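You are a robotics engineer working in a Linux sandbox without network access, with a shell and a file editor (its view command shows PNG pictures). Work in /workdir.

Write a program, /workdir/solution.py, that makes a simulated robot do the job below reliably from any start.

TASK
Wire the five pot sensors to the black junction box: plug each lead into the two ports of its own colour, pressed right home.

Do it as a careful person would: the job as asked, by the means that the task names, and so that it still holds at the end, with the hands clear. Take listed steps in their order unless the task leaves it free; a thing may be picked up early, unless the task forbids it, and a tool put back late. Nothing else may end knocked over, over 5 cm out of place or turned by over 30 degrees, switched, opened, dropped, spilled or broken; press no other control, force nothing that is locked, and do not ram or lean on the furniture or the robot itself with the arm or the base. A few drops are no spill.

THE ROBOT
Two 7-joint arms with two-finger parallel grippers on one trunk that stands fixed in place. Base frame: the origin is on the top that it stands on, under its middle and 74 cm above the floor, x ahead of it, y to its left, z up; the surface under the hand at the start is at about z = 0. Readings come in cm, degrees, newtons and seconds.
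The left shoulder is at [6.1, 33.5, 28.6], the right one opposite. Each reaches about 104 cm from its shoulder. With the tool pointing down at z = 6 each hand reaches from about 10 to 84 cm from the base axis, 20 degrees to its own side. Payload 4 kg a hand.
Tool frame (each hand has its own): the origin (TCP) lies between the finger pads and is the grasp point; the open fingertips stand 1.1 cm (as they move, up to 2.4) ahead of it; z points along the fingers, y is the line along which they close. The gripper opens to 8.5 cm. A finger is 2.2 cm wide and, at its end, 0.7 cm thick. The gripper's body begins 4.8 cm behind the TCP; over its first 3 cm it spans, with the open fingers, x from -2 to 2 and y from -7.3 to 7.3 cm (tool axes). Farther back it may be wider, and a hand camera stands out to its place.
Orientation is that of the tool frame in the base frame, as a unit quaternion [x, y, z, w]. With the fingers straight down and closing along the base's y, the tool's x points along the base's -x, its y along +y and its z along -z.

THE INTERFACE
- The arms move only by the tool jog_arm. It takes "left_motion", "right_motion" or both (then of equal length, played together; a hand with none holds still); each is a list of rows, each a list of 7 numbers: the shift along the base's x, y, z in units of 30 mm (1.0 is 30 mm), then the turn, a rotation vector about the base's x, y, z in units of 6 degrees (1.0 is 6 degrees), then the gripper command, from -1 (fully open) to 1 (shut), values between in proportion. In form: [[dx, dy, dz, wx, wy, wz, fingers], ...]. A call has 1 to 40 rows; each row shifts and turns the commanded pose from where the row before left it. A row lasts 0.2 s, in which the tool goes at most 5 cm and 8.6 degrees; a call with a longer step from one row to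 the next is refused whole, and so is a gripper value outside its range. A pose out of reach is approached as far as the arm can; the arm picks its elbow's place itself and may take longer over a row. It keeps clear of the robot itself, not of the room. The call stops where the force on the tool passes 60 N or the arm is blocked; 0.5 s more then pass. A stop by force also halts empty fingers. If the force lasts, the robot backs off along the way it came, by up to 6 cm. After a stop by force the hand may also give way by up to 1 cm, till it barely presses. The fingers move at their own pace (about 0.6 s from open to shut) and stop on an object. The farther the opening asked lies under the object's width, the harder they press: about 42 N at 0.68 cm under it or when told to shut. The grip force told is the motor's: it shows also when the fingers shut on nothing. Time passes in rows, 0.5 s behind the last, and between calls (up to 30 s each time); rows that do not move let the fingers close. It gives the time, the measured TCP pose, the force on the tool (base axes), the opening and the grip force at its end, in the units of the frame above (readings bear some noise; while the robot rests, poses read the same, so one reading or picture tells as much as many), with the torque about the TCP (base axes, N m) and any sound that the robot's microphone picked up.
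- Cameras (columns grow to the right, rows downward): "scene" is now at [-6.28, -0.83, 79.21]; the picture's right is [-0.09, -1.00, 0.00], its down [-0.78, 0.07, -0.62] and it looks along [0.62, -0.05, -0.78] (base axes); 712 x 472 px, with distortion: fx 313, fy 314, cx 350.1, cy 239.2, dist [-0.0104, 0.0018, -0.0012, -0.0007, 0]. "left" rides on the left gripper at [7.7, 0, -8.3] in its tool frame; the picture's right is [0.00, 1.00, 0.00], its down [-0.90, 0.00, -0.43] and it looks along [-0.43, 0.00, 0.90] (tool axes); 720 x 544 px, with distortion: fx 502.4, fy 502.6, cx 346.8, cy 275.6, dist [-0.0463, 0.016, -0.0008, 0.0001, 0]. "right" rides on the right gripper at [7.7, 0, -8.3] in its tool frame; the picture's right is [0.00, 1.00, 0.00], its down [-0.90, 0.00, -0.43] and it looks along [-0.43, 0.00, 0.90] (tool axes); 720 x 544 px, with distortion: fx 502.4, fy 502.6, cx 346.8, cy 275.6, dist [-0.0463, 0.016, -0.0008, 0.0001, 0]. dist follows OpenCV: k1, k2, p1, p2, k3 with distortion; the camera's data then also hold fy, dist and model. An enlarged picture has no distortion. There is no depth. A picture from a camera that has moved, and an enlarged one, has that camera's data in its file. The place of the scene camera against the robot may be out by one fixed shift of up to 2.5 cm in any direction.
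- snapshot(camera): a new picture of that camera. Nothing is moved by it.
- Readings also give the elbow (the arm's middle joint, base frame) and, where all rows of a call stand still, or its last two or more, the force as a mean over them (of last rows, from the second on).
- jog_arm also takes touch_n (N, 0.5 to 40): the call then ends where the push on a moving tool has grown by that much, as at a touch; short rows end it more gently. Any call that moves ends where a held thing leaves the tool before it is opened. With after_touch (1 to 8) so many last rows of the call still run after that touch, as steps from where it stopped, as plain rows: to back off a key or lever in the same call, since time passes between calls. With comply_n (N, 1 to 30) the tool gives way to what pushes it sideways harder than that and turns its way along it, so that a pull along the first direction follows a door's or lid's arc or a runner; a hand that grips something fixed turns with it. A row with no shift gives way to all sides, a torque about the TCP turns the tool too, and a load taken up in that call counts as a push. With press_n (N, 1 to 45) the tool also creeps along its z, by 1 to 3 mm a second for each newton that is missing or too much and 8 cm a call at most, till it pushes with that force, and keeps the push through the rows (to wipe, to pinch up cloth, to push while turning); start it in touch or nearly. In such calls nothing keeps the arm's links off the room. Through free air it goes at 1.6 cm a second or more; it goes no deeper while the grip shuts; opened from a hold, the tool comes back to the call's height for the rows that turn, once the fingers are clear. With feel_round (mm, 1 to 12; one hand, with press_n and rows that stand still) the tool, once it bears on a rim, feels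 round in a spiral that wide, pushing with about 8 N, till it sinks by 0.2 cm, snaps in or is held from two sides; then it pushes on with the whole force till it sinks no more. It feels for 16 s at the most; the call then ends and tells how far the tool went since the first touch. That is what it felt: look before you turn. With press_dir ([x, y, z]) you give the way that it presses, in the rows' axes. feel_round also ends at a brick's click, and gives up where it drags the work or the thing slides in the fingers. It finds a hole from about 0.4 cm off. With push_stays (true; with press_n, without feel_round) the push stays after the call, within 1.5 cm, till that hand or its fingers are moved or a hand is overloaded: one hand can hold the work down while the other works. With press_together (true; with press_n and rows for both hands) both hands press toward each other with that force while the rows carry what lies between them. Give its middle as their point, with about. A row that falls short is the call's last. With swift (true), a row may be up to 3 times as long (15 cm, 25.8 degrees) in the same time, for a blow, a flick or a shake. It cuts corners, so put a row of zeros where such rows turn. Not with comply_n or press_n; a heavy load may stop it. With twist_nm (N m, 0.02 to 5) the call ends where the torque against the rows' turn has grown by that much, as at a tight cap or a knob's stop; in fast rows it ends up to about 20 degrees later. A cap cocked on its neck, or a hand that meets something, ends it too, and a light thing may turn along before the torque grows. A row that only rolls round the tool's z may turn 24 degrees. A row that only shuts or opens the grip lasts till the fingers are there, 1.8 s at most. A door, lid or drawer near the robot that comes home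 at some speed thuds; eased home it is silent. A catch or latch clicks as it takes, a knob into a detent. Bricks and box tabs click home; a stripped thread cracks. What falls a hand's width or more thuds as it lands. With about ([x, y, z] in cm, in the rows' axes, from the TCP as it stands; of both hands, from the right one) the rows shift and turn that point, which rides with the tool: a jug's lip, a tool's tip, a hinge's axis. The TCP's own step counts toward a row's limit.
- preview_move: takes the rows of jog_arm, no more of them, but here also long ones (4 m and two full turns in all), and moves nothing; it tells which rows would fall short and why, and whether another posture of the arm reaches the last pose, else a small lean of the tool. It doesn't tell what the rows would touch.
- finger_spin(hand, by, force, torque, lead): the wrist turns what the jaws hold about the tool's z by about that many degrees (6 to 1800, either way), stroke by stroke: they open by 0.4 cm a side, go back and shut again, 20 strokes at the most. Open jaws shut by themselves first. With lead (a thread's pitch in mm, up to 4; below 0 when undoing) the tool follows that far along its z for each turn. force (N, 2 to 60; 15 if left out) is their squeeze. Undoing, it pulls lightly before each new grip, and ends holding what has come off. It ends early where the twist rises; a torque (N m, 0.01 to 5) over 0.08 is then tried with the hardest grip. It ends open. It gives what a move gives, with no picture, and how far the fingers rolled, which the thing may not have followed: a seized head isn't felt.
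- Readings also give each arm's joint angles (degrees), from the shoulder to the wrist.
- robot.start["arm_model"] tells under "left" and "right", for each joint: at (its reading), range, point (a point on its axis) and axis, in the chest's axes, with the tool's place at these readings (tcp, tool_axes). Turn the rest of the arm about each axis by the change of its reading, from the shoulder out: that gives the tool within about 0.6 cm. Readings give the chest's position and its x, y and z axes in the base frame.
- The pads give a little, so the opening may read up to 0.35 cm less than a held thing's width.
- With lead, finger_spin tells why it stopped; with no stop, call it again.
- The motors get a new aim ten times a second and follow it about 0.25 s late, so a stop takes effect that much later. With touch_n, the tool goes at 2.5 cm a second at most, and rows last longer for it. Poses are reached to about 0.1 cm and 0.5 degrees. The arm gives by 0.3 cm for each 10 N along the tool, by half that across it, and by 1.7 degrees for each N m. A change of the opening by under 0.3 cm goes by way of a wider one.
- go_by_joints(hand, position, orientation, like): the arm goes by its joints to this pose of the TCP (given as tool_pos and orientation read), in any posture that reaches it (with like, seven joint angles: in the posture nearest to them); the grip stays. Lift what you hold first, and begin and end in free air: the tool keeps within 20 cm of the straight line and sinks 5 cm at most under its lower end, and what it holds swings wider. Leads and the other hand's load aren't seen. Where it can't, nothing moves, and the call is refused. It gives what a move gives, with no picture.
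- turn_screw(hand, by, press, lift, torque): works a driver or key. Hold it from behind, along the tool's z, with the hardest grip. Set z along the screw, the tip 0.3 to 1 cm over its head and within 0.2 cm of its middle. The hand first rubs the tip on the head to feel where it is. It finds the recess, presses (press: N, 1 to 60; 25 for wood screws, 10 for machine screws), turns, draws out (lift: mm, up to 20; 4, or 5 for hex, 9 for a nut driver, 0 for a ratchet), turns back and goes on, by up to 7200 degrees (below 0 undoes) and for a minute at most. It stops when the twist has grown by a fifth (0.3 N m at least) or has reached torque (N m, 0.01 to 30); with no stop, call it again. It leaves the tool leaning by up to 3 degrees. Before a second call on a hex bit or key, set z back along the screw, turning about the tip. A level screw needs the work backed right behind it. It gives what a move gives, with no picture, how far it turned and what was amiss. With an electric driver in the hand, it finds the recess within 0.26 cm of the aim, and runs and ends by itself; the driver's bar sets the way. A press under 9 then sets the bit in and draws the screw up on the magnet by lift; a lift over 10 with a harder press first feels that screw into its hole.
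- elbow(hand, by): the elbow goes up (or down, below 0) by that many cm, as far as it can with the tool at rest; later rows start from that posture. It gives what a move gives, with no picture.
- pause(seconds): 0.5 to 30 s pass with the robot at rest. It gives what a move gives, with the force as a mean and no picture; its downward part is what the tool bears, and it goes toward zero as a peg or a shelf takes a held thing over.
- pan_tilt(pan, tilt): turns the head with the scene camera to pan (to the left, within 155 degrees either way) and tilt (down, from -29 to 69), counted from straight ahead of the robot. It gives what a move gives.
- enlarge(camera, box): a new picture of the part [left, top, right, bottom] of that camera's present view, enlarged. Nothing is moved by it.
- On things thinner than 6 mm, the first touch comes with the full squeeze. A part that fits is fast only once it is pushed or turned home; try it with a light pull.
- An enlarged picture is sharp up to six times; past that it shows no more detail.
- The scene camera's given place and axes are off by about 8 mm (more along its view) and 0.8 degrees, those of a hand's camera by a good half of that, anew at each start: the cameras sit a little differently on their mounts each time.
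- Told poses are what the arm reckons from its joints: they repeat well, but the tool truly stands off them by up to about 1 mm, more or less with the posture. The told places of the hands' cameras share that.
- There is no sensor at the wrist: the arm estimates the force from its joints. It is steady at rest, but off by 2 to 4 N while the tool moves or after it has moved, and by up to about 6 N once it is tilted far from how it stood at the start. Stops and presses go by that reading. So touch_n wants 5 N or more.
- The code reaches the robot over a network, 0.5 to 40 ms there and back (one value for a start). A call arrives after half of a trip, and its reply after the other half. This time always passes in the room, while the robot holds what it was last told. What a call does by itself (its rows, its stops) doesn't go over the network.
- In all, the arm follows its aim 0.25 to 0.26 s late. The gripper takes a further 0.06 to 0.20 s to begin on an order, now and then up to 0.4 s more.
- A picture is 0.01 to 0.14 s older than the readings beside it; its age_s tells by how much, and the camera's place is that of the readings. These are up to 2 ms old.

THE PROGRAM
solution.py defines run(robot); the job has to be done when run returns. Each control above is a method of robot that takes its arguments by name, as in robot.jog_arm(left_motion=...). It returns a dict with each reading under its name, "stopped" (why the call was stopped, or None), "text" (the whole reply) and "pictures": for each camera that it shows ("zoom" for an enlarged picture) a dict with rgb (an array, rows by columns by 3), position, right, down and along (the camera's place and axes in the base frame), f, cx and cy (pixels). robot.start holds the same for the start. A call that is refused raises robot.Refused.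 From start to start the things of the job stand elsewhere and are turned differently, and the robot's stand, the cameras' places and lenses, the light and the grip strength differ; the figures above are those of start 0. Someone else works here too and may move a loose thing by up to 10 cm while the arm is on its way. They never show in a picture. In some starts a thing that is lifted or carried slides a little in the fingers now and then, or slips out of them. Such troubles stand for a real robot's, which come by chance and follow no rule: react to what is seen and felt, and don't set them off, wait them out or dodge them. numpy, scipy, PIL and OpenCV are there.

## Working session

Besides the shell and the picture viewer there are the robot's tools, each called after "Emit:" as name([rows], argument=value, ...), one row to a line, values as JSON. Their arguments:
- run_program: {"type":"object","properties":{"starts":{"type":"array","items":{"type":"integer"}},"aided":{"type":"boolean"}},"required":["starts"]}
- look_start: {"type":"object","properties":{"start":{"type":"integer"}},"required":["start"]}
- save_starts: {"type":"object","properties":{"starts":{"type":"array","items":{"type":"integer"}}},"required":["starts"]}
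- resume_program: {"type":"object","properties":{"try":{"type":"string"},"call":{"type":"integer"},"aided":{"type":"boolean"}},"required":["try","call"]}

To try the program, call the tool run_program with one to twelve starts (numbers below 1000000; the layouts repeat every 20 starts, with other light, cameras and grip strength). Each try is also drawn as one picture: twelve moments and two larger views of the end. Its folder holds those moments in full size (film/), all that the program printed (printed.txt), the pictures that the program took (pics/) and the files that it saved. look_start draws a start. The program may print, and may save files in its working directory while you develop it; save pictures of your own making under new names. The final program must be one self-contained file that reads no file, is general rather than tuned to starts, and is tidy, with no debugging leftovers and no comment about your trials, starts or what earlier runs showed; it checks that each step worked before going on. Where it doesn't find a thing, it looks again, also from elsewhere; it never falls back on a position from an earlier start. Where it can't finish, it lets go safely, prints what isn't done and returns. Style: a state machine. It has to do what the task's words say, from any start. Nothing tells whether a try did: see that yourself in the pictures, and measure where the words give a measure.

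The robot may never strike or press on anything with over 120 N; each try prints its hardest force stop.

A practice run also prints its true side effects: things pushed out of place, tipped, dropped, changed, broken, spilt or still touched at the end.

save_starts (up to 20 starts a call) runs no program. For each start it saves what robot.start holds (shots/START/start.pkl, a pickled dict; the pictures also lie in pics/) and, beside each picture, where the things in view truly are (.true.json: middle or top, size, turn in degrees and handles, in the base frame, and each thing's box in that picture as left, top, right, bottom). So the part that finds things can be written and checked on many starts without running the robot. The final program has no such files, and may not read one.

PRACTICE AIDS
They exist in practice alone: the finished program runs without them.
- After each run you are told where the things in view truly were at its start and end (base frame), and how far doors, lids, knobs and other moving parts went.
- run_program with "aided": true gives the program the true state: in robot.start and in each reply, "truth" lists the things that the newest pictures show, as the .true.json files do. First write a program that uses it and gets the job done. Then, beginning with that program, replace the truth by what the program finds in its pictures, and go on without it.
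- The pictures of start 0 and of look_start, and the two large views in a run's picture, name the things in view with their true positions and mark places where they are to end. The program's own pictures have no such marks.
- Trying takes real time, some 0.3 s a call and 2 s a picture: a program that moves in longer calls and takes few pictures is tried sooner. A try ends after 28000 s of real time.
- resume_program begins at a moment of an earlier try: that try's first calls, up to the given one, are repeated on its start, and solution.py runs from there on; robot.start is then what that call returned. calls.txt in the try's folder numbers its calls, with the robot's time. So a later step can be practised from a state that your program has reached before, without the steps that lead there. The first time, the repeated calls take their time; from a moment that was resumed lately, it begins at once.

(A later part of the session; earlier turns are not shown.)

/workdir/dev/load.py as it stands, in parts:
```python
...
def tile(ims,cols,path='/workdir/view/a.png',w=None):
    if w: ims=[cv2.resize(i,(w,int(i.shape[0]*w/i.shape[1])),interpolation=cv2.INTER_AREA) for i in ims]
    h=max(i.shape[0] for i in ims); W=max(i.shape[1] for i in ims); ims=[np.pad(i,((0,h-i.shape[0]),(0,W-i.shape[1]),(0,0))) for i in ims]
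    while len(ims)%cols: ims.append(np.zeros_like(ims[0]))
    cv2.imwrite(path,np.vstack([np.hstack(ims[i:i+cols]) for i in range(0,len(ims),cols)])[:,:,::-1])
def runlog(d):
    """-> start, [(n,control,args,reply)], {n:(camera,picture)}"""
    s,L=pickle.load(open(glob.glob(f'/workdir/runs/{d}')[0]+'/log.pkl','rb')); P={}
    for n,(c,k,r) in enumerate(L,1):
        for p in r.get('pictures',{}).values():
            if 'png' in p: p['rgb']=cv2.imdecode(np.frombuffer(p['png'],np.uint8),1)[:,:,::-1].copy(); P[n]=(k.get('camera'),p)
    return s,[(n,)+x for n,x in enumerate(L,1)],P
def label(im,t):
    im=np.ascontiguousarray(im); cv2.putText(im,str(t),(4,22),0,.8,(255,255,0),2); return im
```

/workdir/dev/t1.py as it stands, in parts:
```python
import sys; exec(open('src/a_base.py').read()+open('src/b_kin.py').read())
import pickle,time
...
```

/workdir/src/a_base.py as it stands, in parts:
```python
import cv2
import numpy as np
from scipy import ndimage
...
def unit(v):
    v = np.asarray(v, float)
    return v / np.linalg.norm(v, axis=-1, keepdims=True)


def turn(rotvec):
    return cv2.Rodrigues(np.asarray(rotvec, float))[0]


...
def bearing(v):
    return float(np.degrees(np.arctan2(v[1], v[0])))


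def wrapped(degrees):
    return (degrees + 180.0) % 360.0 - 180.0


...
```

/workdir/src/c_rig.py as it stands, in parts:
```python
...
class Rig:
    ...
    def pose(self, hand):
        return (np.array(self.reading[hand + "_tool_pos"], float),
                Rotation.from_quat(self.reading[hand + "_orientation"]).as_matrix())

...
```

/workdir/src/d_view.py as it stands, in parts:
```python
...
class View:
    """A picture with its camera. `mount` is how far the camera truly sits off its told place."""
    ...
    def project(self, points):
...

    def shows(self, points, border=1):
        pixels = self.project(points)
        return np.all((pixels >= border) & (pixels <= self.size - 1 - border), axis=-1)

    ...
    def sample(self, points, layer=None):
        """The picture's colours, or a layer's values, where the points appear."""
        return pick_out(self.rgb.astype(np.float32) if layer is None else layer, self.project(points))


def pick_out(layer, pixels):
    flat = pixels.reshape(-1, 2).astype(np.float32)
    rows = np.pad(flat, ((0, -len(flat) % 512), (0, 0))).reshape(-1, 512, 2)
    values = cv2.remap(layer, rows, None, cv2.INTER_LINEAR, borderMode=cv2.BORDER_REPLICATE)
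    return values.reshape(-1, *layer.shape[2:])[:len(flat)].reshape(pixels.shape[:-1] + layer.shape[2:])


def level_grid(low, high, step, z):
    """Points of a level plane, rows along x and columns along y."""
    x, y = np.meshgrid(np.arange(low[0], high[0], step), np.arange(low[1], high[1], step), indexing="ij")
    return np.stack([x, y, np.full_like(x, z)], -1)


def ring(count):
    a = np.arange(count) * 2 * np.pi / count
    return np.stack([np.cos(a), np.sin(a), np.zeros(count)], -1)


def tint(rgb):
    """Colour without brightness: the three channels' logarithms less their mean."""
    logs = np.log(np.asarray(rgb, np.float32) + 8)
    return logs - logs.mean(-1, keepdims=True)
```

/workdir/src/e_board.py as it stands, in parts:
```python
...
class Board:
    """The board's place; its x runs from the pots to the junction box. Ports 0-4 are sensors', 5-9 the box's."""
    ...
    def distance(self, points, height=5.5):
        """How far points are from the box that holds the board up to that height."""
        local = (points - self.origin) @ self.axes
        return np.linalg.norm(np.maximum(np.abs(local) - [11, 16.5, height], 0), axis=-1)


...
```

```bash
cd /workdir; cat > src/e_plug.py <<'EOF'


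# --------------------------------------------------------------------------- plugs in pictures

TINTS = {"red": (0.90, -0.40, -0.50), "yellow": (0.82, 0.70, -1.52), "green": (-0.47, 0.74, -0.27),
         "blue": (-0.76, -0.10, 0.86), "white": (0.0, 0.0, 0.0)}
BODY_RADIUS, BODY_END, PIN_END = 0.73, 1.3, 2.3


class Plug(NamedTuple):
    """The middle of a plug's body, and the direction in which its pin points."""
    centre: np.ndarray
    axis: np.ndarray

    @property
    def tip(self):
        return self.centre + PIN_END * self.axis

    def carried(self, pose):
        return Plug(pose[0] + pose[1] @ self.centre, pose[1] @ self.axis)

    def seen_from(self, pose):
        return Plug(pose[1].T @ (self.centre - pose[0]), pose[1].T @ self.axis)


def ramp(values, low, high):
    return np.clip((values - low) / (high - low), 0, 1).astype(np.float32)


class Sight:
    """A view sorted into what has one lead's colour and what is as black as a plug's boot."""

    def __init__(self, view, colour, white):
        self.view = view
        rgb = cv2.GaussianBlur(view.rgb.astype(np.float32), (0, 0), 0.7)
        hue, bright = tint(rgb) - white, rgb.max(2)
        level = np.percentile(bright[::8, ::8], 70)
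        self.black = 1 - ramp(bright / level, 0.3, 0.55)
        if colour == "white":
            self.coloured = (1 - ramp(np.linalg.norm(hue, axis=2), 0.10, 0.26)) * ramp(bright / level, 0.4, 0.8)
        else:
            strength = np.linalg.norm(TINTS[colour])
            along = hue @ unit(TINTS[colour])
            across = np.sqrt(np.maximum((hue ** 2).sum(2) - along ** 2, 0))
            self.coloured = ramp((along - 1.5 * across) / strength, 0.15, 0.45)

    def likeness(self, centres, axes):
        """How much the picture looks like a plug at each of these places: about 1 where it is one."""
        side = unit(np.cross(axes, centres - self.view.position))

        def mean(layer, along, across):
            s, w = np.array([(s, w) for s in along for w in across]).T[:, :, None]
            return self.view.sample(centres[:, None] + s * axes[:, None] + w * side[:, None], layer).mean(1)

        return (0.7 * mean(self.coloured, (-1.05, -0.5, 0, 0.5, 1.05), (-0.5, 0, 0.5))
                - 0.3 * mean(self.coloured, (-1, 0, 1), (-1.05, 1.05))
                - 0.2 * mean(self.coloured, (1.85, -1.9), (-0.55, 0.55))
                + 0.3 * mean(self.black, (-1.75, -2.0), (-0.1, 0.1))
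                + 0.1 * mean(self.coloured, (-2.7, -3.0), (0,)))

    def blobs(self, z):
        """Points at height z behind the patches of the colour that are as thick as a plug's body."""
        depth = cv2.distanceTransform((self.coloured > 0.5).astype(np.uint8), cv2.DIST_L2, 5)
        rows, columns = np.nonzero((depth > 2) & (depth >= ndimage.maximum_filter(depth, 9)))
        order = np.argsort(-depth[rows, columns])[:400]
        points = []
        for row, column in zip(rows[order], columns[order]):
            point = self.view.on_level(np.array([column, row]), z)
            if point is not None and 0.33 < depth[row, column] / self.view.scale(point) < 1.6 \
                    and all(np.linalg.norm(point - other) > 1.0 for other in points):
                points.append(point)
        return points

    def best_near(self, point, axes, offsets):
        centres = np.repeat(point + offsets, len(axes), axis=0)
        axes = np.tile(axes, (len(offsets), 1))
        likeness = self.likeness(centres, axes)
        return float(likeness.max()), Plug(centres[likeness.argmax()], axes[likeness.argmax()])

    def plugs(self, z, axes, wanted):
        """Plugs with their middles at height z and their pins along one of the axes, the likeliest first."""
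        offsets = level_grid((-0.75, -0.75), (0.8, 0.8), 0.25, 0).reshape(-1, 3)
        found = [self.best_near(point, axes, offsets) for point in self.blobs(z) if wanted(point)]
        plugs = []
        for likeness, plug in sorted(found, key=lambda option: -option[0]):
            if likeness > 0.62 and all(np.linalg.norm(plug.centre - other.centre) > 1.3 for other in plugs):
                plugs.append(plug)
        return plugs

    def edges(self, plug, reach):
        """Points of the plug's outline, the outline's normals in the picture, and where the edge shows."""
        ray = plug.centre - self.view.position
        side = unit(np.cross(plug.axis, ray))
        away = np.cross(side, plug.axis)
        marks = [(s * plug.axis + w * BODY_RADIUS * side, w * side, 0)
                 for s in np.linspace(-1.1, 1.1, 9) for w in (-1, 1)]
        for end in (-1, 1):
            rim = end * BODY_END * plug.axis
            faces_camera = (ray + rim) @ rim < 0
            for angle in np.radians((-60, -50, -42, 42, 50, 60) if faces_camera else np.arange(-54, 55, 12)):
                out = np.sin(angle) * side + np.cos(angle) * away * (1 if faces_camera else -1)
                normal = np.cross(np.cross(plug.axis, out), ray)
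                marks.append((rim + (BODY_RADIUS - 0.04) * out, unit(normal * np.sign(normal @ rim)), 0))
        marks += [(s * plug.axis + w * (0.645 + 0.15 * s) * side, w * side, 1)
                  for s in (-1.75, -1.9, -2.05, -2.2) for w in (-1, 1)]
        offsets, outward, on_boot = map(np.array, zip(*marks))
        points = plug.centre + offsets
        pixels = self.view.project(points)
        normals = unit(self.view.project(points + 0.05 * outward) - pixels)
        scale = self.view.scale(plug.centre)
        steps = np.linspace(-1, 1, 61) * (reach + 0.12) * scale
        where = pixels[:, None] + steps[:, None] * normals[:, None]
        profile = np.where(on_boot[:, None], pick_out(self.black, where), pick_out(self.coloured, where))
        width = max(int(round(0.12 * scale / (steps[1] - steps[0]))), 2)
        fall = ndimage.correlate1d(profile, np.r_[np.ones(width), 0, -np.ones(width)] / width, mode="nearest")
        peak = (fall * (1 - 0.3 * np.abs(steps / steps[-1]))).argmax(1)
        clear = (fall[np.arange(len(peak)), peak] > 0.3) & self.view.shows(points)
        return points[clear], normals[clear], (pixels + steps[peak, None] * normals)[clear], len(points)


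def fit_plug(sights, plug, prior, reaches=(0.45, 0.25, 0.12)):
    """Fit a plug's outline to the sights. `prior` gives further misfits, in standard deviations.
    Returns the plug and the least share of its outline that a sight bears out."""
    for reach in reaches:
        edges = [sight.edges(plug, reach) for sight in sights]
        square = np.linalg.svd(plug.axis[None])[2][1:]

        def moved(x):
            R = turn(x[3:] @ square)
            return Plug(plug.centre + x[:3], R @ plug.axis), R

        def gaps(x):
            new, R = moved(x)
            return [((sight.view.project(new.centre + (points - plug.centre) @ R.T) - seen) * normals).sum(1)
                    / sight.view.scale(plug.centre) for sight, (points, normals, seen, _) in zip(sights, edges)]

        def misfit(x):
            gap = np.concatenate(gaps(x)) / 0.04
            return np.r_[np.sign(gap) * np.sqrt(np.log1p(gap ** 2)), prior(moved(x)[0]), x / 3]

        x = least_squares(misfit, np.zeros(5), method="lm", max_nfev=120).x
        share = min((np.abs(gap) < 0.09).sum() / edge[3] for gap, edge in zip(gaps(x), edges))
        plug = moved(x)[0]
    return plug, share


def lying_flat(plug):
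    return [(plug.centre[2] - 0.7) / 0.05, plug.axis[2] / 0.03]
EOF
python - <<'EOF'
s=open('src/d_view.py').read()
s=s.replace('''    def shows(self''','''    def on_level(self, pixel, z):
        """The point at height z that shows at a pixel; None above the horizon."""
        aim = np.array(pixel, float)
        for _ in range(3):
            ray = self.axes @ np.r_[(aim - self.centre) / self.focal, 1]
            aim += pixel - self.project(self.position + ray)
        return self.position + ray * (z - self.position[2]) / ray[2] if ray[2] < -0.1 else None

    def shows(self''')
open('src/d_view.py','w').write(s)
s=open('src/a_base.py').read()
s=s.replace("import cv2\n","from typing import NamedTuple\n\nimport cv2\n")
open('src/a_base.py','w').write(s)
EOF
cd dev; cat > t5.py <<'EOF'
from load import *
cal=pickle.load(open('cal.pkl','rb')); E={'over':[],'snap':[],'zoom':[]}; bad=[]; tt=[]
for d,(mounts,b,T) in cal.items():
    s,L,P=runlog(d); B=Board(*b); white={}
    for h,ns in (('left',(4,6,8)),('right',(14,16,18))):
        white[h]=np.median([np.median(tint(View(P[n][1],h,mounts[h]).sample(B.ports[7]+.95*ring(24))),0) for n in ns],0)
    for n,(h,p) in P.items():
        if n in (4,6,8,14,16,18,19): continue
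        v=View(p,h,mounts[h]); kind='zoom' if 'dist' not in p else 'over' if n<24 else 'snap'
        for c in TINTS:
            t=time.time(); S=Sight(v,c,white[h]); ps=S.plugs(.7,ring(36),lambda q:B.distance(q)>0 and 10<q[0]<85 and abs(q[1])<85); tt.append(time.time()-t)
            tr=T.get(c+' plug',[]); hit=set()
            for q in ps:
                lk=S.likeness(q.centre[None],q.axis[None])[0]
                f,sh=fit_plug([S],q,lying_flat)
                k=min(range(len(tr)),key=lambda i:np.linalg.norm(f.centre-tr[i]['centre'])); e=f.centre-tr[k]['centre']
                if np.linalg.norm(e)>1: print('FALSE',d,n,c,f.centre,'%.2f %.2f'%(lk,sh)); bad.append(label(p['rgb'].copy(),f'{d[-2:]} {n} {c}')); continue
                hit.add(k); a=wrapped(2*(bearing(f.axis)-tr[k]['yaw']-90))/2
                lead=np.array(T[c+' lead'][0]['centre']); sign=(f.centre-lead)@f.axis
                E[kind].append([e[0],e[1],a,lk,sh,sign])
                if (abs(a)>8 or sign<0) and kind=='zoom': print('ANGLE',d,n,c,a,sign,tr[k]['tilt']); bad.append(label(p['rgb'].copy(),f'{d[-2:]} {n} {c}'))
            if kind=='zoom':
                for k,x in enumerate(tr):
                    if k not in hit and v.shows(np.array(x['centre']),110): print('MISS',d,n,c,x['centre']); bad.append(label(p['rgb'].copy(),f'{d[-2:]} {n} {c}'))
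            elif kind=='over':
                for k,x in enumerate(tr):
                    u=v.project(np.array(x['centre']))
                    if k not in hit and v.shows(np.array(x['centre']),30) and u[1]<320: print('MISS',d,n,c,x['centre'],u); bad.append(label(p['rgb'].copy(),f'{d[-2:]} {n} {c}'))
for k,e in E.items(): e=np.array(e); print(k,len(e),'mean',e.mean(0),'std',e.std(0),'min',e.min(0),'max',e.max(0))
print(np.mean(tt),np.max(tt))
if bad: tile(bad[:20],4,w=400)
EOF
python t5.py
```

```text
FALSE 010_start40 10 white [51.69 65.35  0.7 ] 0.77 0.43
FALSE 010_start40 10 white [32.43 56.25  0.7 ] 0.67 0.31
FALSE 010_start40 10 white [26.72 77.06  0.7 ] 0.65 0.14
FALSE 010_start40 10 white [40.4 54.3  0.7] 0.65 0.26
FALSE 010_start40 10 white [28.04 75.6   0.7 ] 0.65 0.36
FALSE 010_start40 10 white [35.08 55.28  0.7 ] 0.62 0.19
FALSE 010_start40 12 white [41.79 65.36  0.7 ] 0.79 0.52
FALSE 010_start40 12 white [24.09 54.51  0.7 ] 0.68 0.24
FALSE 010_start40 12 white [35.81 65.74  0.7 ] 0.65 0.40
FALSE 010_start40 12 white [16.12 56.66  0.7 ] 0.65 0.12
FALSE 010_start40 12 white [38.04 65.66  0.7 ] 0.64 0.24
FALSE 010_start40 12 white [30.28 76.34  0.7 ] 0.64 0.29
FALSE 010_start40 23 white [ 15.06 -24.06   0.7 ] 0.64 0.29
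FALSE 010_start40 23 white [ 15.45 -47.89   0.7 ] 0.64 0.14
ANGLE 010_start40 29 blue 88.52757753511148 10.711425850019832 84
ANGLE 010_start40 29 blue -13.015662931317877 10.609372026974308 90
ANGLE 010_start40 32 yellow 5.500682007933733 -11.8996390179999 90
ANGLE 010_start40 32 yellow 18.991322142495903 -8.983030926849688 90
ANGLE 010_start40 32 blue 89.27292208063645 10.691041902490669 84
ANGLE 010_start40 32 blue -14.491335703697956 10.57080769755505 90
FALSE 010_start40 34 white [50.51 44.95  0.7 ] 0.63 0.19
FALSE 010_start40 37 white [41.62 66.4   0.7 ] 0.77 0.14
FALSE 010_start40 37 white [38.75 67.41  0.7 ] 0.75 0.26
FALSE 010_start40 37 white [41.13 65.5   0.7 ] 0.71 0.36
FALSE 010_start40 37 white [39.75 66.04  0.7 ] 0.70 0.24
FALSE 010_start40 37 white [43.35 65.35  0.7 ] 0.64 0.40
FALSE 010_start42 10 white [28.93 73.32  0.7 ] 0.72 0.43
FALSE 010_start42 10 white [26.16 82.46  0.7 ] 0.66 0.19
FALSE 010_start42 10 white [31.89 72.36  0.7 ] 0.66 0.17
FALSE 010_start42 10 white [39.26 70.21  0.7 ] 0.65 0.19
FALSE 010_start42 10 white [32.63 71.83  0.7 ] 0.64 0.07
FALSE 010_start42 10 white [36.83 70.01  0.7 ] 0.62 0.13
FALSE 010_start42 12 white [41.81 75.3   0.7 ] 0.76 0.37
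FALSE 010_start42 12 white [41.9  78.72  0.7 ] 0.72 0.24
FALSE 010_start42 12 white [12.01 74.52  0.7 ] 0.67 0.38
FALSE 010_start42 12 white [13.05 74.11  0.7 ] 0.64 0.38
FALSE 010_start42 12 white [23.15 69.86  0.7 ] 0.63 0.26
FALSE 010_start42 12 white [11.99 74.61  0.7 ] 0.63 0.43
FALSE 010_start42 21 white [ 35.89 -13.34   0.7 ] 0.62 0.38
FALSE 010_start42 23 white [ 25.23 -14.42   0.7 ] 0.63 0.19
FALSE 010_start42 28 white [ 45.75 -50.32   0.7 ] 0.65 0.07
FALSE 010_start42 37 white [50.95 82.71  0.7 ] 0.74 0.13
FALSE 010_start46 10 white [51.69 60.37  0.7 ] 0.78 0.38
FALSE 010_start46 10 white [30.94 73.96  0.7 ] 0.73 0.07
FALSE 010_start46 10 white [32.41 70.49  0.7 ] 0.70 0.24
FALSE 010_start46 10 white [35.27 55.23  0.7 ] 0.68 0.14
FALSE 010_start46 10 white [41.56 52.81  0.7 ] 0.67 0.24
FALSE 010_start46 10 white [30.63 73.18  0.7 ] 0.65 0.05
FALSE 010_start46 12 white [25.51 53.23  0.7 ] 0.70 0.26
FALSE 010_start46 12 white [14.5  74.96  0.7 ] 0.69 0.12
FALSE 010_start46 12 white [37.75 60.72  0.7 ] 0.66 0.24
FALSE 010_start46 12 white [18.19 55.96  0.7 ] 0.65 0.21
FALSE 010_start46 21 yellow [ 71.14 -52.58   0.7 ] 0.64 0.17
FALSE 010_start46 21 white [ 34.76 -51.73   0.7 ] 0.67 0.19
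FALSE 010_start46 21 white [ 33.98 -29.38   0.7 ] 0.66 0.31
FALSE 010_start46 21 white [ 41.06 -49.72   0.7 ] 0.64 0.29
FALSE 010_start46 21 white [ 40.87 -30.69   0.7 ] 0.64 0.26
FALSE 010_start46 23 white [ 17.34 -52.2    0.7 ] 0.68 0.14
FALSE 010_start46 23 white [ 17.94 -29.02   0.7 ] 0.68 0.17
FALSE 010_start46 23 white [ 25.22 -49.5    0.7 ] 0.67 0.29
FALSE 010_start46 23 white [ 25.29 -30.4    0.7 ] 0.66 0.26
FALSE 010_start46 23 white [ 19.41 -51.66   0.7 ] 0.63 0.19
ANGLE 010_start46 29 yellow 38.60871095779342 10.933625584891889 90
FALSE 010_start46 37 white [31.37 69.45  0.7 ] 0.67 0.11
FALSE 010_start46 37 white [51.19 60.4   0.7 ] 0.66 0.36
FALSE 010_start46 37 white [33.1  66.92  0.7 ] 0.65 0.26
FALSE 010_start46 37 white [33.35 64.59  0.7 ] 0.64 0.31
FALSE 010_start46 37 white [34.13 57.23  0.7 ] 0.63 0.24
FALSE 010_start46 37 white [36.64 67.59  0.7 ] 0.63 0.33
FALSE 010_start51 10 white [28.26 71.94  0.7 ] 0.72 0.26
FALSE 010_start51 10 white [26.74 75.8   0.7 ] 0.69 0.19
FALSE 010_start51 10 white [32.84 52.6   0.7 ] 0.67 0.31
FALSE 010_start51 10 white [41.3  31.36  0.7 ] 0.66 0.21
FALSE 010_start51 10 white [40.9  50.56  0.7 ] 0.65 0.19
FALSE 010_start51 10 white [33.15 72.16  0.71] 0.64 0.52
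FALSE 010_start51 12 white [25.5  71.89  0.71] 0.69 0.43
FALSE 010_start51 12 white [14.77 75.91  0.7 ] 0.69 0.26
FALSE 010_start51 12 white [23.32 71.94  0.71] 0.67 0.55
FALSE 010_start51 12 white [25.12 50.66  0.7 ] 0.66 0.26
FALSE 010_start51 12 white [16.08 52.98  0.7 ] 0.66 0.36
FALSE 010_start51 12 white [17.13 75.83  0.7 ] 0.66 0.26
FALSE 010_start51 12 white [21.52 71.99  0.7 ] 0.64 0.31
FALSE 010_start51 12 white [27.24 72.4   0.7 ] 0.63 0.24
FALSE 010_start51 12 white [41.96 56.89  0.7 ] 0.62 0.40
FALSE 010_start51 21 yellow [ 57.62 -38.09   0.7 ] 0.66 0.24
FALSE 010_start51 21 yellow [ 57.95 -41.42   0.7 ] 0.65 0.24
FALSE 010_start51 21 white [ 33.44 -17.24   0.7 ] 0.65 0.29
FALSE 010_start51 21 white [ 33.06 -41.31   0.7 ] 0.64 0.05
FALSE 010_start51 21 white [ 41.12 -19.82   0.7 ] 0.62 0.24
FALSE 010_start51 23 white [ 16.55 -16.69   0.7 ] 0.66 0.31
FALSE 010_start51 23 white [ 24.53 -39.4    0.7 ] 0.65 0.26
FALSE 010_start51 23 white [ 25.25 -20.03   0.7 ] 0.65 0.21
FALSE 010_start51 23 white [ 15.73 -41.67   0.7 ] 0.63 0.12
FALSE 010_start51 34 white [32.2  47.09  0.69] 0.62 0.36
ANGLE 010_start51 35 red 16.272662743262174 11.02713363707619 90
FALSE 010_start51 37 white [28.52 41.21  0.69] 0.63 0.45
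ANGLE 010_start51 38 red 13.376528476090982 -9.760643915260555 90
ANGLE 010_start51 38 red 16.059991580224505 10.881411845741912 90
FALSE 011_start43 10 white [32.43 76.28  0.7 ] 0.71 0.24
FALSE 011_start43 10 white [32.74 75.33  0.7 ] 0.67 0.40
FALSE 011_start43 10 white [41.86 57.43  0.7 ] 0.64 0.29
FALSE 011_start43 10 white [34.66 59.84  0.7 ] 0.63 0.07
FALSE 011_start43 12 white [25.73 57.42  0.7 ] 0.68 0.24
FALSE 011_start43 12 white [14.83 78.9   0.7 ] 0.66 0.33
FALSE 011_start43 12 white [17.42 60.85  0.7 ] 0.64 0.29
FALSE 011_start43 12 white [37.29 65.66  0.7 ] 0.63 0.31
FALSE 011_start43 12 white [13.85 73.09  0.7 ] 0.62 0.29
FALSE 011_start43 12 white [39.21 65.95  0.7 ] 0.62 0.26
FALSE 011_start43 23 white [ 22.74 -44.85   0.7 ] 0.63 0.17
FALSE 011_start43 37 red [55.49 36.06  0.7 ] 0.65 0.02
FALSE 011_start47 10 white [31.59 85.1   0.7 ] 0.77 0.21
FALSE 011_start47 10 white [32.98 83.03  0.7 ] 0.68 0.31
FALSE 011_start47 10 white [35.9  66.23  0.7 ] 0.62 0.19
FALSE 011_start47 12 white [41.93 71.78  0.7 ] 0.65 0.21
FALSE 011_start47 12 white [29.58 83.21  0.7 ] 0.65 0.36
FALSE 011_start47 12 white [17.06 83.08  0.7 ] 0.64 0.38
FALSE 011_start47 12 white [26.18 64.15  0.7 ] 0.64 0.21
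FALSE 011_start47 12 white [16.02 85.17  0.7 ] 0.63 0.33
FALSE 011_start47 21 yellow [ 59.37 -32.32   0.7 ] 0.75 0.33
FALSE 011_start47 21 yellow [ 58.74 -28.32   0.7 ] 0.73 0.33
FALSE 011_start47 21 white [ 32.89 -40.56   0.7 ] 0.63 0.12
FALSE 011_start47 23 white [ 16.77 -40.5    0.7 ] 0.65 0.12
FALSE 011_start47 23 white [ 16.34 -16.07   0.7 ] 0.64 0.29
FALSE 011_start47 25 blue [ 56.51 -40.33   0.7 ] 0.86 0.31
FALSE 011_start47 28 green [ 43.27 -35.21   0.7 ] 0.71 0.10
FALSE 011_start47 37 white [35.23 72.54  0.7 ] 0.66 0.33
FALSE 011_start47 37 white [35.82 70.43  0.71] 0.63 0.45
FALSE 011_start50 10 white [30.06 85.35  0.7 ] 0.76 0.24
FALSE 011_start50 10 white [31.68 83.28  0.7 ] 0.71 0.36
FALSE 011_start50 10 white [35.24 65.17  0.7 ] 0.67 0.17
FALSE 011_start50 10 white [42.43 61.74  0.7 ] 0.66 0.33
FALSE 011_start50 10 white [33.01 80.28  0.7 ] 0.66 0.36
FALSE 011_start50 10 white [43.16 70.42  0.7 ] 0.63 0.36
FALSE 011_start50 12 white [41.67 70.3   0.7 ] 0.78 0.40
FALSE 011_start50 12 white [26.16 62.28  0.7 ] 0.68 0.21
FALSE 011_start50 12 white [42.19 73.26  0.7 ] 0.67 0.36
FALSE 011_start50 12 white [18.02 65.49  0.7 ] 0.67 0.29
FALSE 011_start50 12 white [29.54 83.64  0.7 ] 0.64 0.29
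FALSE 011_start50 21 yellow [ 55.88 -35.66   0.7 ] 0.70 0.36
FALSE 011_start50 23 white [ 24.99 -19.71   0.7 ] 0.64 0.26
FALSE 011_start50 23 white [ 17.28 -17.25   0.7 ] 0.63 0.31
FALSE 011_start50 23 white [ 17.68 -40.68   0.7 ] 0.62 0.24
ANGLE 011_start50 29 blue 85.79101051966575 11.0095300231171 89
ANGLE 011_start50 32 blue 88.27283280164227 11.015162484916189 89
ANGLE 011_start50 32 blue 85.5456404163163 10.895580088893572 89
FALSE 011_start50 37 white [42.6  70.89  0.7 ] 0.88 0.26
FALSE 011_start50 37 white [27.22 81.95  0.7 ] 0.78 0.00
FALSE 011_start50 37 white [29.39 80.28  0.7 ] 0.73 0.21
FALSE 011_start50 37 white [28.98 78.82  0.7 ] 0.69 0.33
FALSE 011_start50 37 white [27.79 79.52  0.7 ] 0.67 0.36
FALSE 011_start50 37 white [27.73 74.6   0.7 ] 0.65 0.40
FALSE 011_start50 37 white [31.34 77.22  0.7 ] 0.64 0.38
FALSE 011_start50 37 white [28.3  76.45  0.7 ] 0.62 0.40
FALSE 011_start52 10 white [27.89 70.12  0.7 ] 0.74 0.21
FALSE 011_start52 10 white [38.2  48.72  0.7 ] 0.69 0.10
FALSE 011_start52 10 white [33.37 50.24  0.7 ] 0.67 0.31
FALSE 011_start52 10 white [40.99 47.87  0.7 ] 0.66 0.26
FALSE 011_start52 10 white [38.91 48.27  0.7 ] 0.65 0.21
FALSE 011_start52 10 white [29.95 68.02  0.7 ] 0.65 0.31
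FALSE 011_start52 12 white [41.67 55.37  0.7 ] 0.79 0.39
FALSE 011_start52 12 white [42.06 60.34  0.7 ] 0.67 0.00
FALSE 011_start52 12 white [24.32 48.16  0.7 ] 0.67 0.26
FALSE 011_start52 12 white [16.45 50.92  0.7 ] 0.65 0.29
FALSE 011_start52 21 yellow [ 65.59 -51.49   0.7 ] 0.73 0.31
FALSE 011_start52 21 yellow [ 66.1  -46.59   0.7 ] 0.73 0.31
FALSE 011_start52 21 white [ 32.13 -18.     0.7 ] 0.66 0.31
FALSE 011_start52 21 white [ 33.13 -41.75   0.7 ] 0.66 0.14
FALSE 011_start52 21 white [ 40.97 -20.46   0.7 ] 0.65 0.12
FALSE 011_start52 23 blue [ 55.74 -55.95   0.7 ] 0.81 0.26
FALSE 011_start52 23 white [ 14.77 -17.03   0.7 ] 0.66 0.31
FALSE 011_start52 23 white [ 24.09 -20.71   0.7 ] 0.64 0.21
FALSE 011_start52 23 white [ 14.55 -42.01   0.7 ] 0.63 0.02
FALSE 011_start52 34 white [29.   38.83  0.7 ] 0.66 0.36
ANGLE 011_start52 35 red -8.552835478145084 11.020740142270368 90
FALSE 011_start52 37 white [42.57 59.35  0.7 ] 0.80 0.35
FALSE 011_start52 37 white [28.51 67.54  0.7 ] 0.71 0.26
FALSE 011_start52 37 white [50.32 56.45  0.7 ] 0.69 0.10
FALSE 011_start52 37 white [42.51 56.99  0.69] 0.68 0.54
FALSE 011_start52 37 white [31.51 66.16  0.7 ] 0.65 0.26
FALSE 011_start52 37 white [42.47 55.82  0.7 ] 0.64 0.29
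FALSE 011_start52 38 white [42.44 55.78  0.7 ] 0.64 0.28
FALSE 011_start53 10 white [32.24 50.45  0.7 ] 0.76 0.43
FALSE 011_start53 10 white [36.85 49.14  0.7 ] 0.68 0.12
FALSE 011_start53 10 white [27.53 70.21  0.7 ] 0.66 0.10
FALSE 011_start53 10 white [51.74 60.51  0.7 ] 0.63 0.26
FALSE 011_start53 10 white [29.66 67.64  0.7 ] 0.63 0.24
FALSE 011_start53 12 white [15.6  50.81  0.7 ] 0.77 0.38
FALSE 011_start53 12 white [24.18 48.14  0.7 ] 0.71 0.26
FALSE 011_start53 12 white [18.47 49.73  0.7 ] 0.69 0.14
FALSE 011_start53 12 white [19.52 49.19  0.7 ] 0.67 0.31
FALSE 011_start53 12 white [17.52 70.41  0.7 ] 0.63 0.19
FALSE 011_start53 12 white [18.2 70.7  0.7] 0.63 0.17
FALSE 011_start53 12 white [41.86 60.47  0.7 ] 0.62 0.50
FALSE 011_start53 21 white [ 32.47 -33.83   0.7 ] 0.68 0.31
FALSE 011_start53 21 white [ 32.62 -57.59   0.7 ] 0.67 0.17
FALSE 011_start53 21 white [ 40.3  -55.54   0.7 ] 0.65 0.24
FALSE 011_start53 21 white [ 40.76 -36.35   0.7 ] 0.65 0.31
FALSE 011_start53 21 white [ 35.17 -56.7    0.7 ] 0.62 0.19
FALSE 011_start53 23 white [ 15.87 -33.1    0.7 ] 0.69 0.31
FALSE 011_start53 23 white [ 24.23 -35.67   0.7 ] 0.69 0.26
FALSE 011_start53 23 white [ 24.11 -55.64   0.7 ] 0.68 0.19
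FALSE 011_start53 23 white [ 16.05 -57.74   0.7 ] 0.67 0.14
FALSE 011_start53 23 white [ 18.44 -56.82   0.7 ] 0.64 0.14
FALSE 011_start53 31 white [ 38.17 -46.57   0.69] 0.69 0.50
FALSE 011_start53 31 white [ 37.61 -60.42   0.69] 0.68 0.48
FALSE 011_start53 34 white [45.06 61.13  0.7 ] 0.66 0.24
FALSE 011_start53 37 white [41.99 60.61  0.7 ] 0.79 0.31
FALSE 011_start53 37 white [42.24 61.88  0.71] 0.77 0.33
FALSE 011_start53 37 white [40.35 61.73  0.7 ] 0.64 0.40
FALSE 011_start53 37 white [28.1  71.23  0.7 ] 0.62 0.12
FALSE 011_start54 10 white [33.31 63.32  0.7 ] 0.75 0.33
FALSE 011_start54 10 white [40.8  61.76  0.7 ] 0.72 0.29
FALSE 011_start54 10 white [51.62 75.58  0.7 ] 0.71 0.30
FALSE 011_start54 10 white [35.08 62.83  0.7 ] 0.67 0.17
FALSE 011_start54 10 white [36.77 62.12  0.7 ] 0.66 0.33
FALSE 011_start54 10 white [26.18 83.37  0.7 ] 0.62 0.14
FALSE 011_start54 12 white [16.97 63.57  0.7 ] 0.73 0.19
FALSE 011_start54 12 white [21.17 85.73  0.7 ] 0.71 0.00
FALSE 011_start54 12 white [24.38 61.8   0.7 ] 0.70 0.21
FALSE 011_start54 12 white [18.83 62.89  0.7 ] 0.66 0.33
FALSE 011_start54 12 white [41.72 75.65  0.7 ] 0.66 0.52
FALSE 011_start54 12 white [22.67 62.25  0.7 ] 0.64 0.19
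FALSE 011_start54 21 yellow [ 67.3  -34.32   0.7 ] 0.68 0.12
FALSE 011_start54 21 white [ 35.15 -17.34   0.7 ] 0.69 0.29
FALSE 011_start54 21 white [ 35.8  -39.22   0.7 ] 0.66 0.24
FALSE 011_start54 21 white [ 41.84 -37.86   0.7 ] 0.64 0.21
FALSE 011_start54 23 white [ 18.15 -16.89   0.7 ] 0.70 0.29
FALSE 011_start54 23 white [ 17.28 -40.41   0.7 ] 0.67 0.14
FALSE 011_start54 23 white [ 19.95 -17.44   0.7 ] 0.63 0.10
FALSE 011_start54 23 white [ 21.01 -39.63   0.7 ] 0.62 0.12
FALSE 011_start54 23 white [ 22.56 -39.06   0.7 ] 0.62 0.19
FALSE 011_start54 23 white [ 22.17 -18.08   0.7 ] 0.62 0.12
ANGLE 011_start54 29 yellow 15.375445621004388 10.915319450619869 90
ANGLE 011_start54 29 yellow 88.26995521330255 10.823526613138334 89
FALSE 011_start54 31 white [ 51.75 -33.67   0.7 ] 0.63 0.40
FALSE 011_start54 31 white [ 51.39 -46.93   0.69] 0.63 0.43
FALSE 011_start54 34 white [31.97 66.41  0.69] 0.71 0.43
FALSE 011_start55 10 white [30.14 73.75  0.7 ] 0.68 0.19
FALSE 011_start55 10 white [28.39 74.09  0.7 ] 0.67 0.26
FALSE 011_start55 10 white [32.44 54.18  0.7 ] 0.64 0.38
FALSE 011_start55 10 white [29.66 71.49  0.7 ] 0.64 0.31
FALSE 011_start55 10 white [32.01 73.97  0.7 ] 0.63 0.26
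FALSE 011_start55 12 white [41.72 65.34  0.69] 0.65 0.46
FALSE 011_start55 12 white [24.8  52.19  0.7 ] 0.64 0.19
FALSE 011_start55 21 yellow [ 61.88 -43.27   0.7 ] 0.78 0.36
FALSE 011_start55 21 yellow [ 62.7  -39.94   0.7 ] 0.72 0.29
ANGLE 011_start55 35 red 88.457472392608 9.873720629759386 88
FALSE 011_start55 37 white [52.02 65.98  0.7 ] 0.86 0.35
FALSE 011_start55 37 white [39.55 72.27  0.69] 0.73 0.31
FALSE 011_start55 37 white [39.85 71.17  0.7 ] 0.72 0.19
FALSE 011_start55 37 white [40.11 72.99  0.7 ] 0.71 0.14
FALSE 011_start55 37 white [38.26 72.62  0.7 ] 0.67 0.26
FALSE 011_start55 37 white [40.53 69.85  0.7 ] 0.65 0.40
FALSE 011_start55 37 white [35.83 75.42  0.7 ] 0.63 0.14
FALSE 011_start58 10 white [51.89 75.59  0.7 ] 0.86 0.41
FALSE 011_start58 10 white [28.83 84.31  0.7 ] 0.67 0.33
FALSE 011_start58 12 white [42.05 75.47  0.7 ] 0.82 0.41
FALSE 011_start58 12 white [30.45 83.46  0.7 ] 0.64 0.26
FALSE 011_start58 12 white [25.46 62.3   0.7 ] 0.63 0.17
FALSE 011_start58 21 yellow [ 61.31 -20.15   0.7 ] 0.67 0.21
FALSE 011_start58 21 yellow [ 60.63 -24.25   0.7 ] 0.65 0.36
FALSE 011_start58 23 white [ 17.16 -14.44   0.7 ] 0.62 0.29
FALSE 011_start58 31 yellow [ 62.63 -23.72   0.7 ] 0.63 0.10
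FALSE 011_start58 37 white [42.41 75.52  0.7 ] 0.88 0.43
FALSE 011_start58 37 white [39.82 75.53  0.69] 0.66 0.43
over 178 mean [ 0.01 -0.03  0.87  1.04  0.7  10.25] std [ 0.16  0.18 17.51  0.1   0.21  3.37] min [ -0.4   -0.84 -88.15   0.64   0.1  -10.75] max [ 0.52  0.48 89.9   1.1   1.   11.93]
snap 201 mean [-0.03 -0.02  3.9   1.07  0.82 10.39] std [ 0.15  0.17 20.25  0.06  0.18  3.26] min [ -0.99  -0.45 -14.23   0.72   0.26 -10.35] max [ 0.46  0.82 89.51  1.1   1.   12.03]
zoom 136 mean [-0.02 -0.03  3.78  1.07  0.88 10.42] std [ 0.1   0.12 20.27  0.08  0.18  3.12] min [ -0.22  -0.43 -14.49   0.67   0.1  -11.9 ] max [ 0.48  0.38 89.27  1.1   1.   11.78]
0.08938186197053818 1.306342363357544
```

```bash
cd /workdir; python - <<'EOF'
s=open('src/e_plug.py').read()
s=s.replace("self.coloured = ramp((along - 1.5 * across) / strength, 0.15, 0.45)","self.coloured = ramp((along - 1.5 * across) / strength ** 2, 0.16, 0.36)")
s=s.replace('''        if colour == "white":''','''        self.wood = 1 - ramp(np.linalg.norm(hue - WOOD_TINT, axis=2), 0.14, 0.22)
        if colour == "white":''')
s=s.replace("BODY_RADIUS, BODY_END","WOOD_TINT = np.float32([0.24, 0.04, -0.28])\nBODY_RADIUS, BODY_END")
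s=s.replace('''        """Points at height z behind the patches of the colour that are as thick as a plug's body."""''','''        """Points at height z behind those patches of the colour that are thick enough and lie amid wood."""''')
s=s.replace('''            if point is not None and 0.33 < depth[row, column] / self.view.scale(point) < 1.6 \\
                    and all(np.linalg.norm(point - other) > 1.0 for other in points):
                points.append(point)''','''            if (point is not None and 0.33 < depth[row, column] / self.view.scale(point) < 1.6
                    and all(np.linalg.norm(point - other) > 1.0 for other in points)
                    and self.view.sample(point + 2.6 * ring(24), self.wood).mean() > 0.4):
                points.append(point)''')
s=s.replace("likeness > 0.62","likeness > 0.8")
open('src/e_plug.py','w').write(s)
s=open('dev/t5.py').read()
s=s.replace("if np.linalg.norm(e)>1:","if sh<.4: continue\n                if np.linalg.norm(e)>1:").replace("if (abs(a)>8 or sign<0) and kind=='zoom'","if sign<0")
s=s.replace("E[kind].append([e[0],e[1],a,lk,sh,sign])","E[kind].append([e[0],e[1],a if abs(a)<6 else 0,lk,sh,sign])")
open('dev/t5.py','w').write(s)
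EOF
cd dev; python t5.py | tail -40
```

```text
ANGLE 010_start51 38 red 16.592546275080764 -10.896413569671466 90
ANGLE 011_start43 23 blue 3.5114706020346205 -10.755568899159556 90
FALSE 011_start58 10 white [51.89 75.58  0.7 ] 0.86 0.41
FALSE 011_start58 12 white [42.05 75.47  0.7 ] 0.82 0.41
FALSE 011_start58 37 white [42.42 75.52  0.69] 0.86 0.43
over 163 mean [ 0.01 -0.03 -2.03  1.06  0.79 10.69] std [0.13 0.15 2.03 0.05 0.15 1.73] min [ -0.34  -0.39  -5.84   0.82   0.45 -10.76] max [ 0.27  0.38  5.98  1.1   1.   11.73]
snap 193 mean [-0.03 -0.02 -1.5   1.07  0.89 10.9 ] std [0.12 0.16 1.8  0.05 0.11 0.27] min [-0.41 -0.45 -5.95  0.82  0.43  8.98] max [ 0.27  0.7   5.58  1.1   1.   11.79]
zoom 127 mean [-0.03 -0.03 -1.5   1.09  0.92 10.73] std [0.08 0.11 1.5  0.04 0.08 1.95] min [ -0.21  -0.43  -5.69   0.84   0.52 -10.9 ] max [ 0.17  0.22  4.26  1.1   1.   11.79]
0.0712165111587161 0.2657477855682373
```

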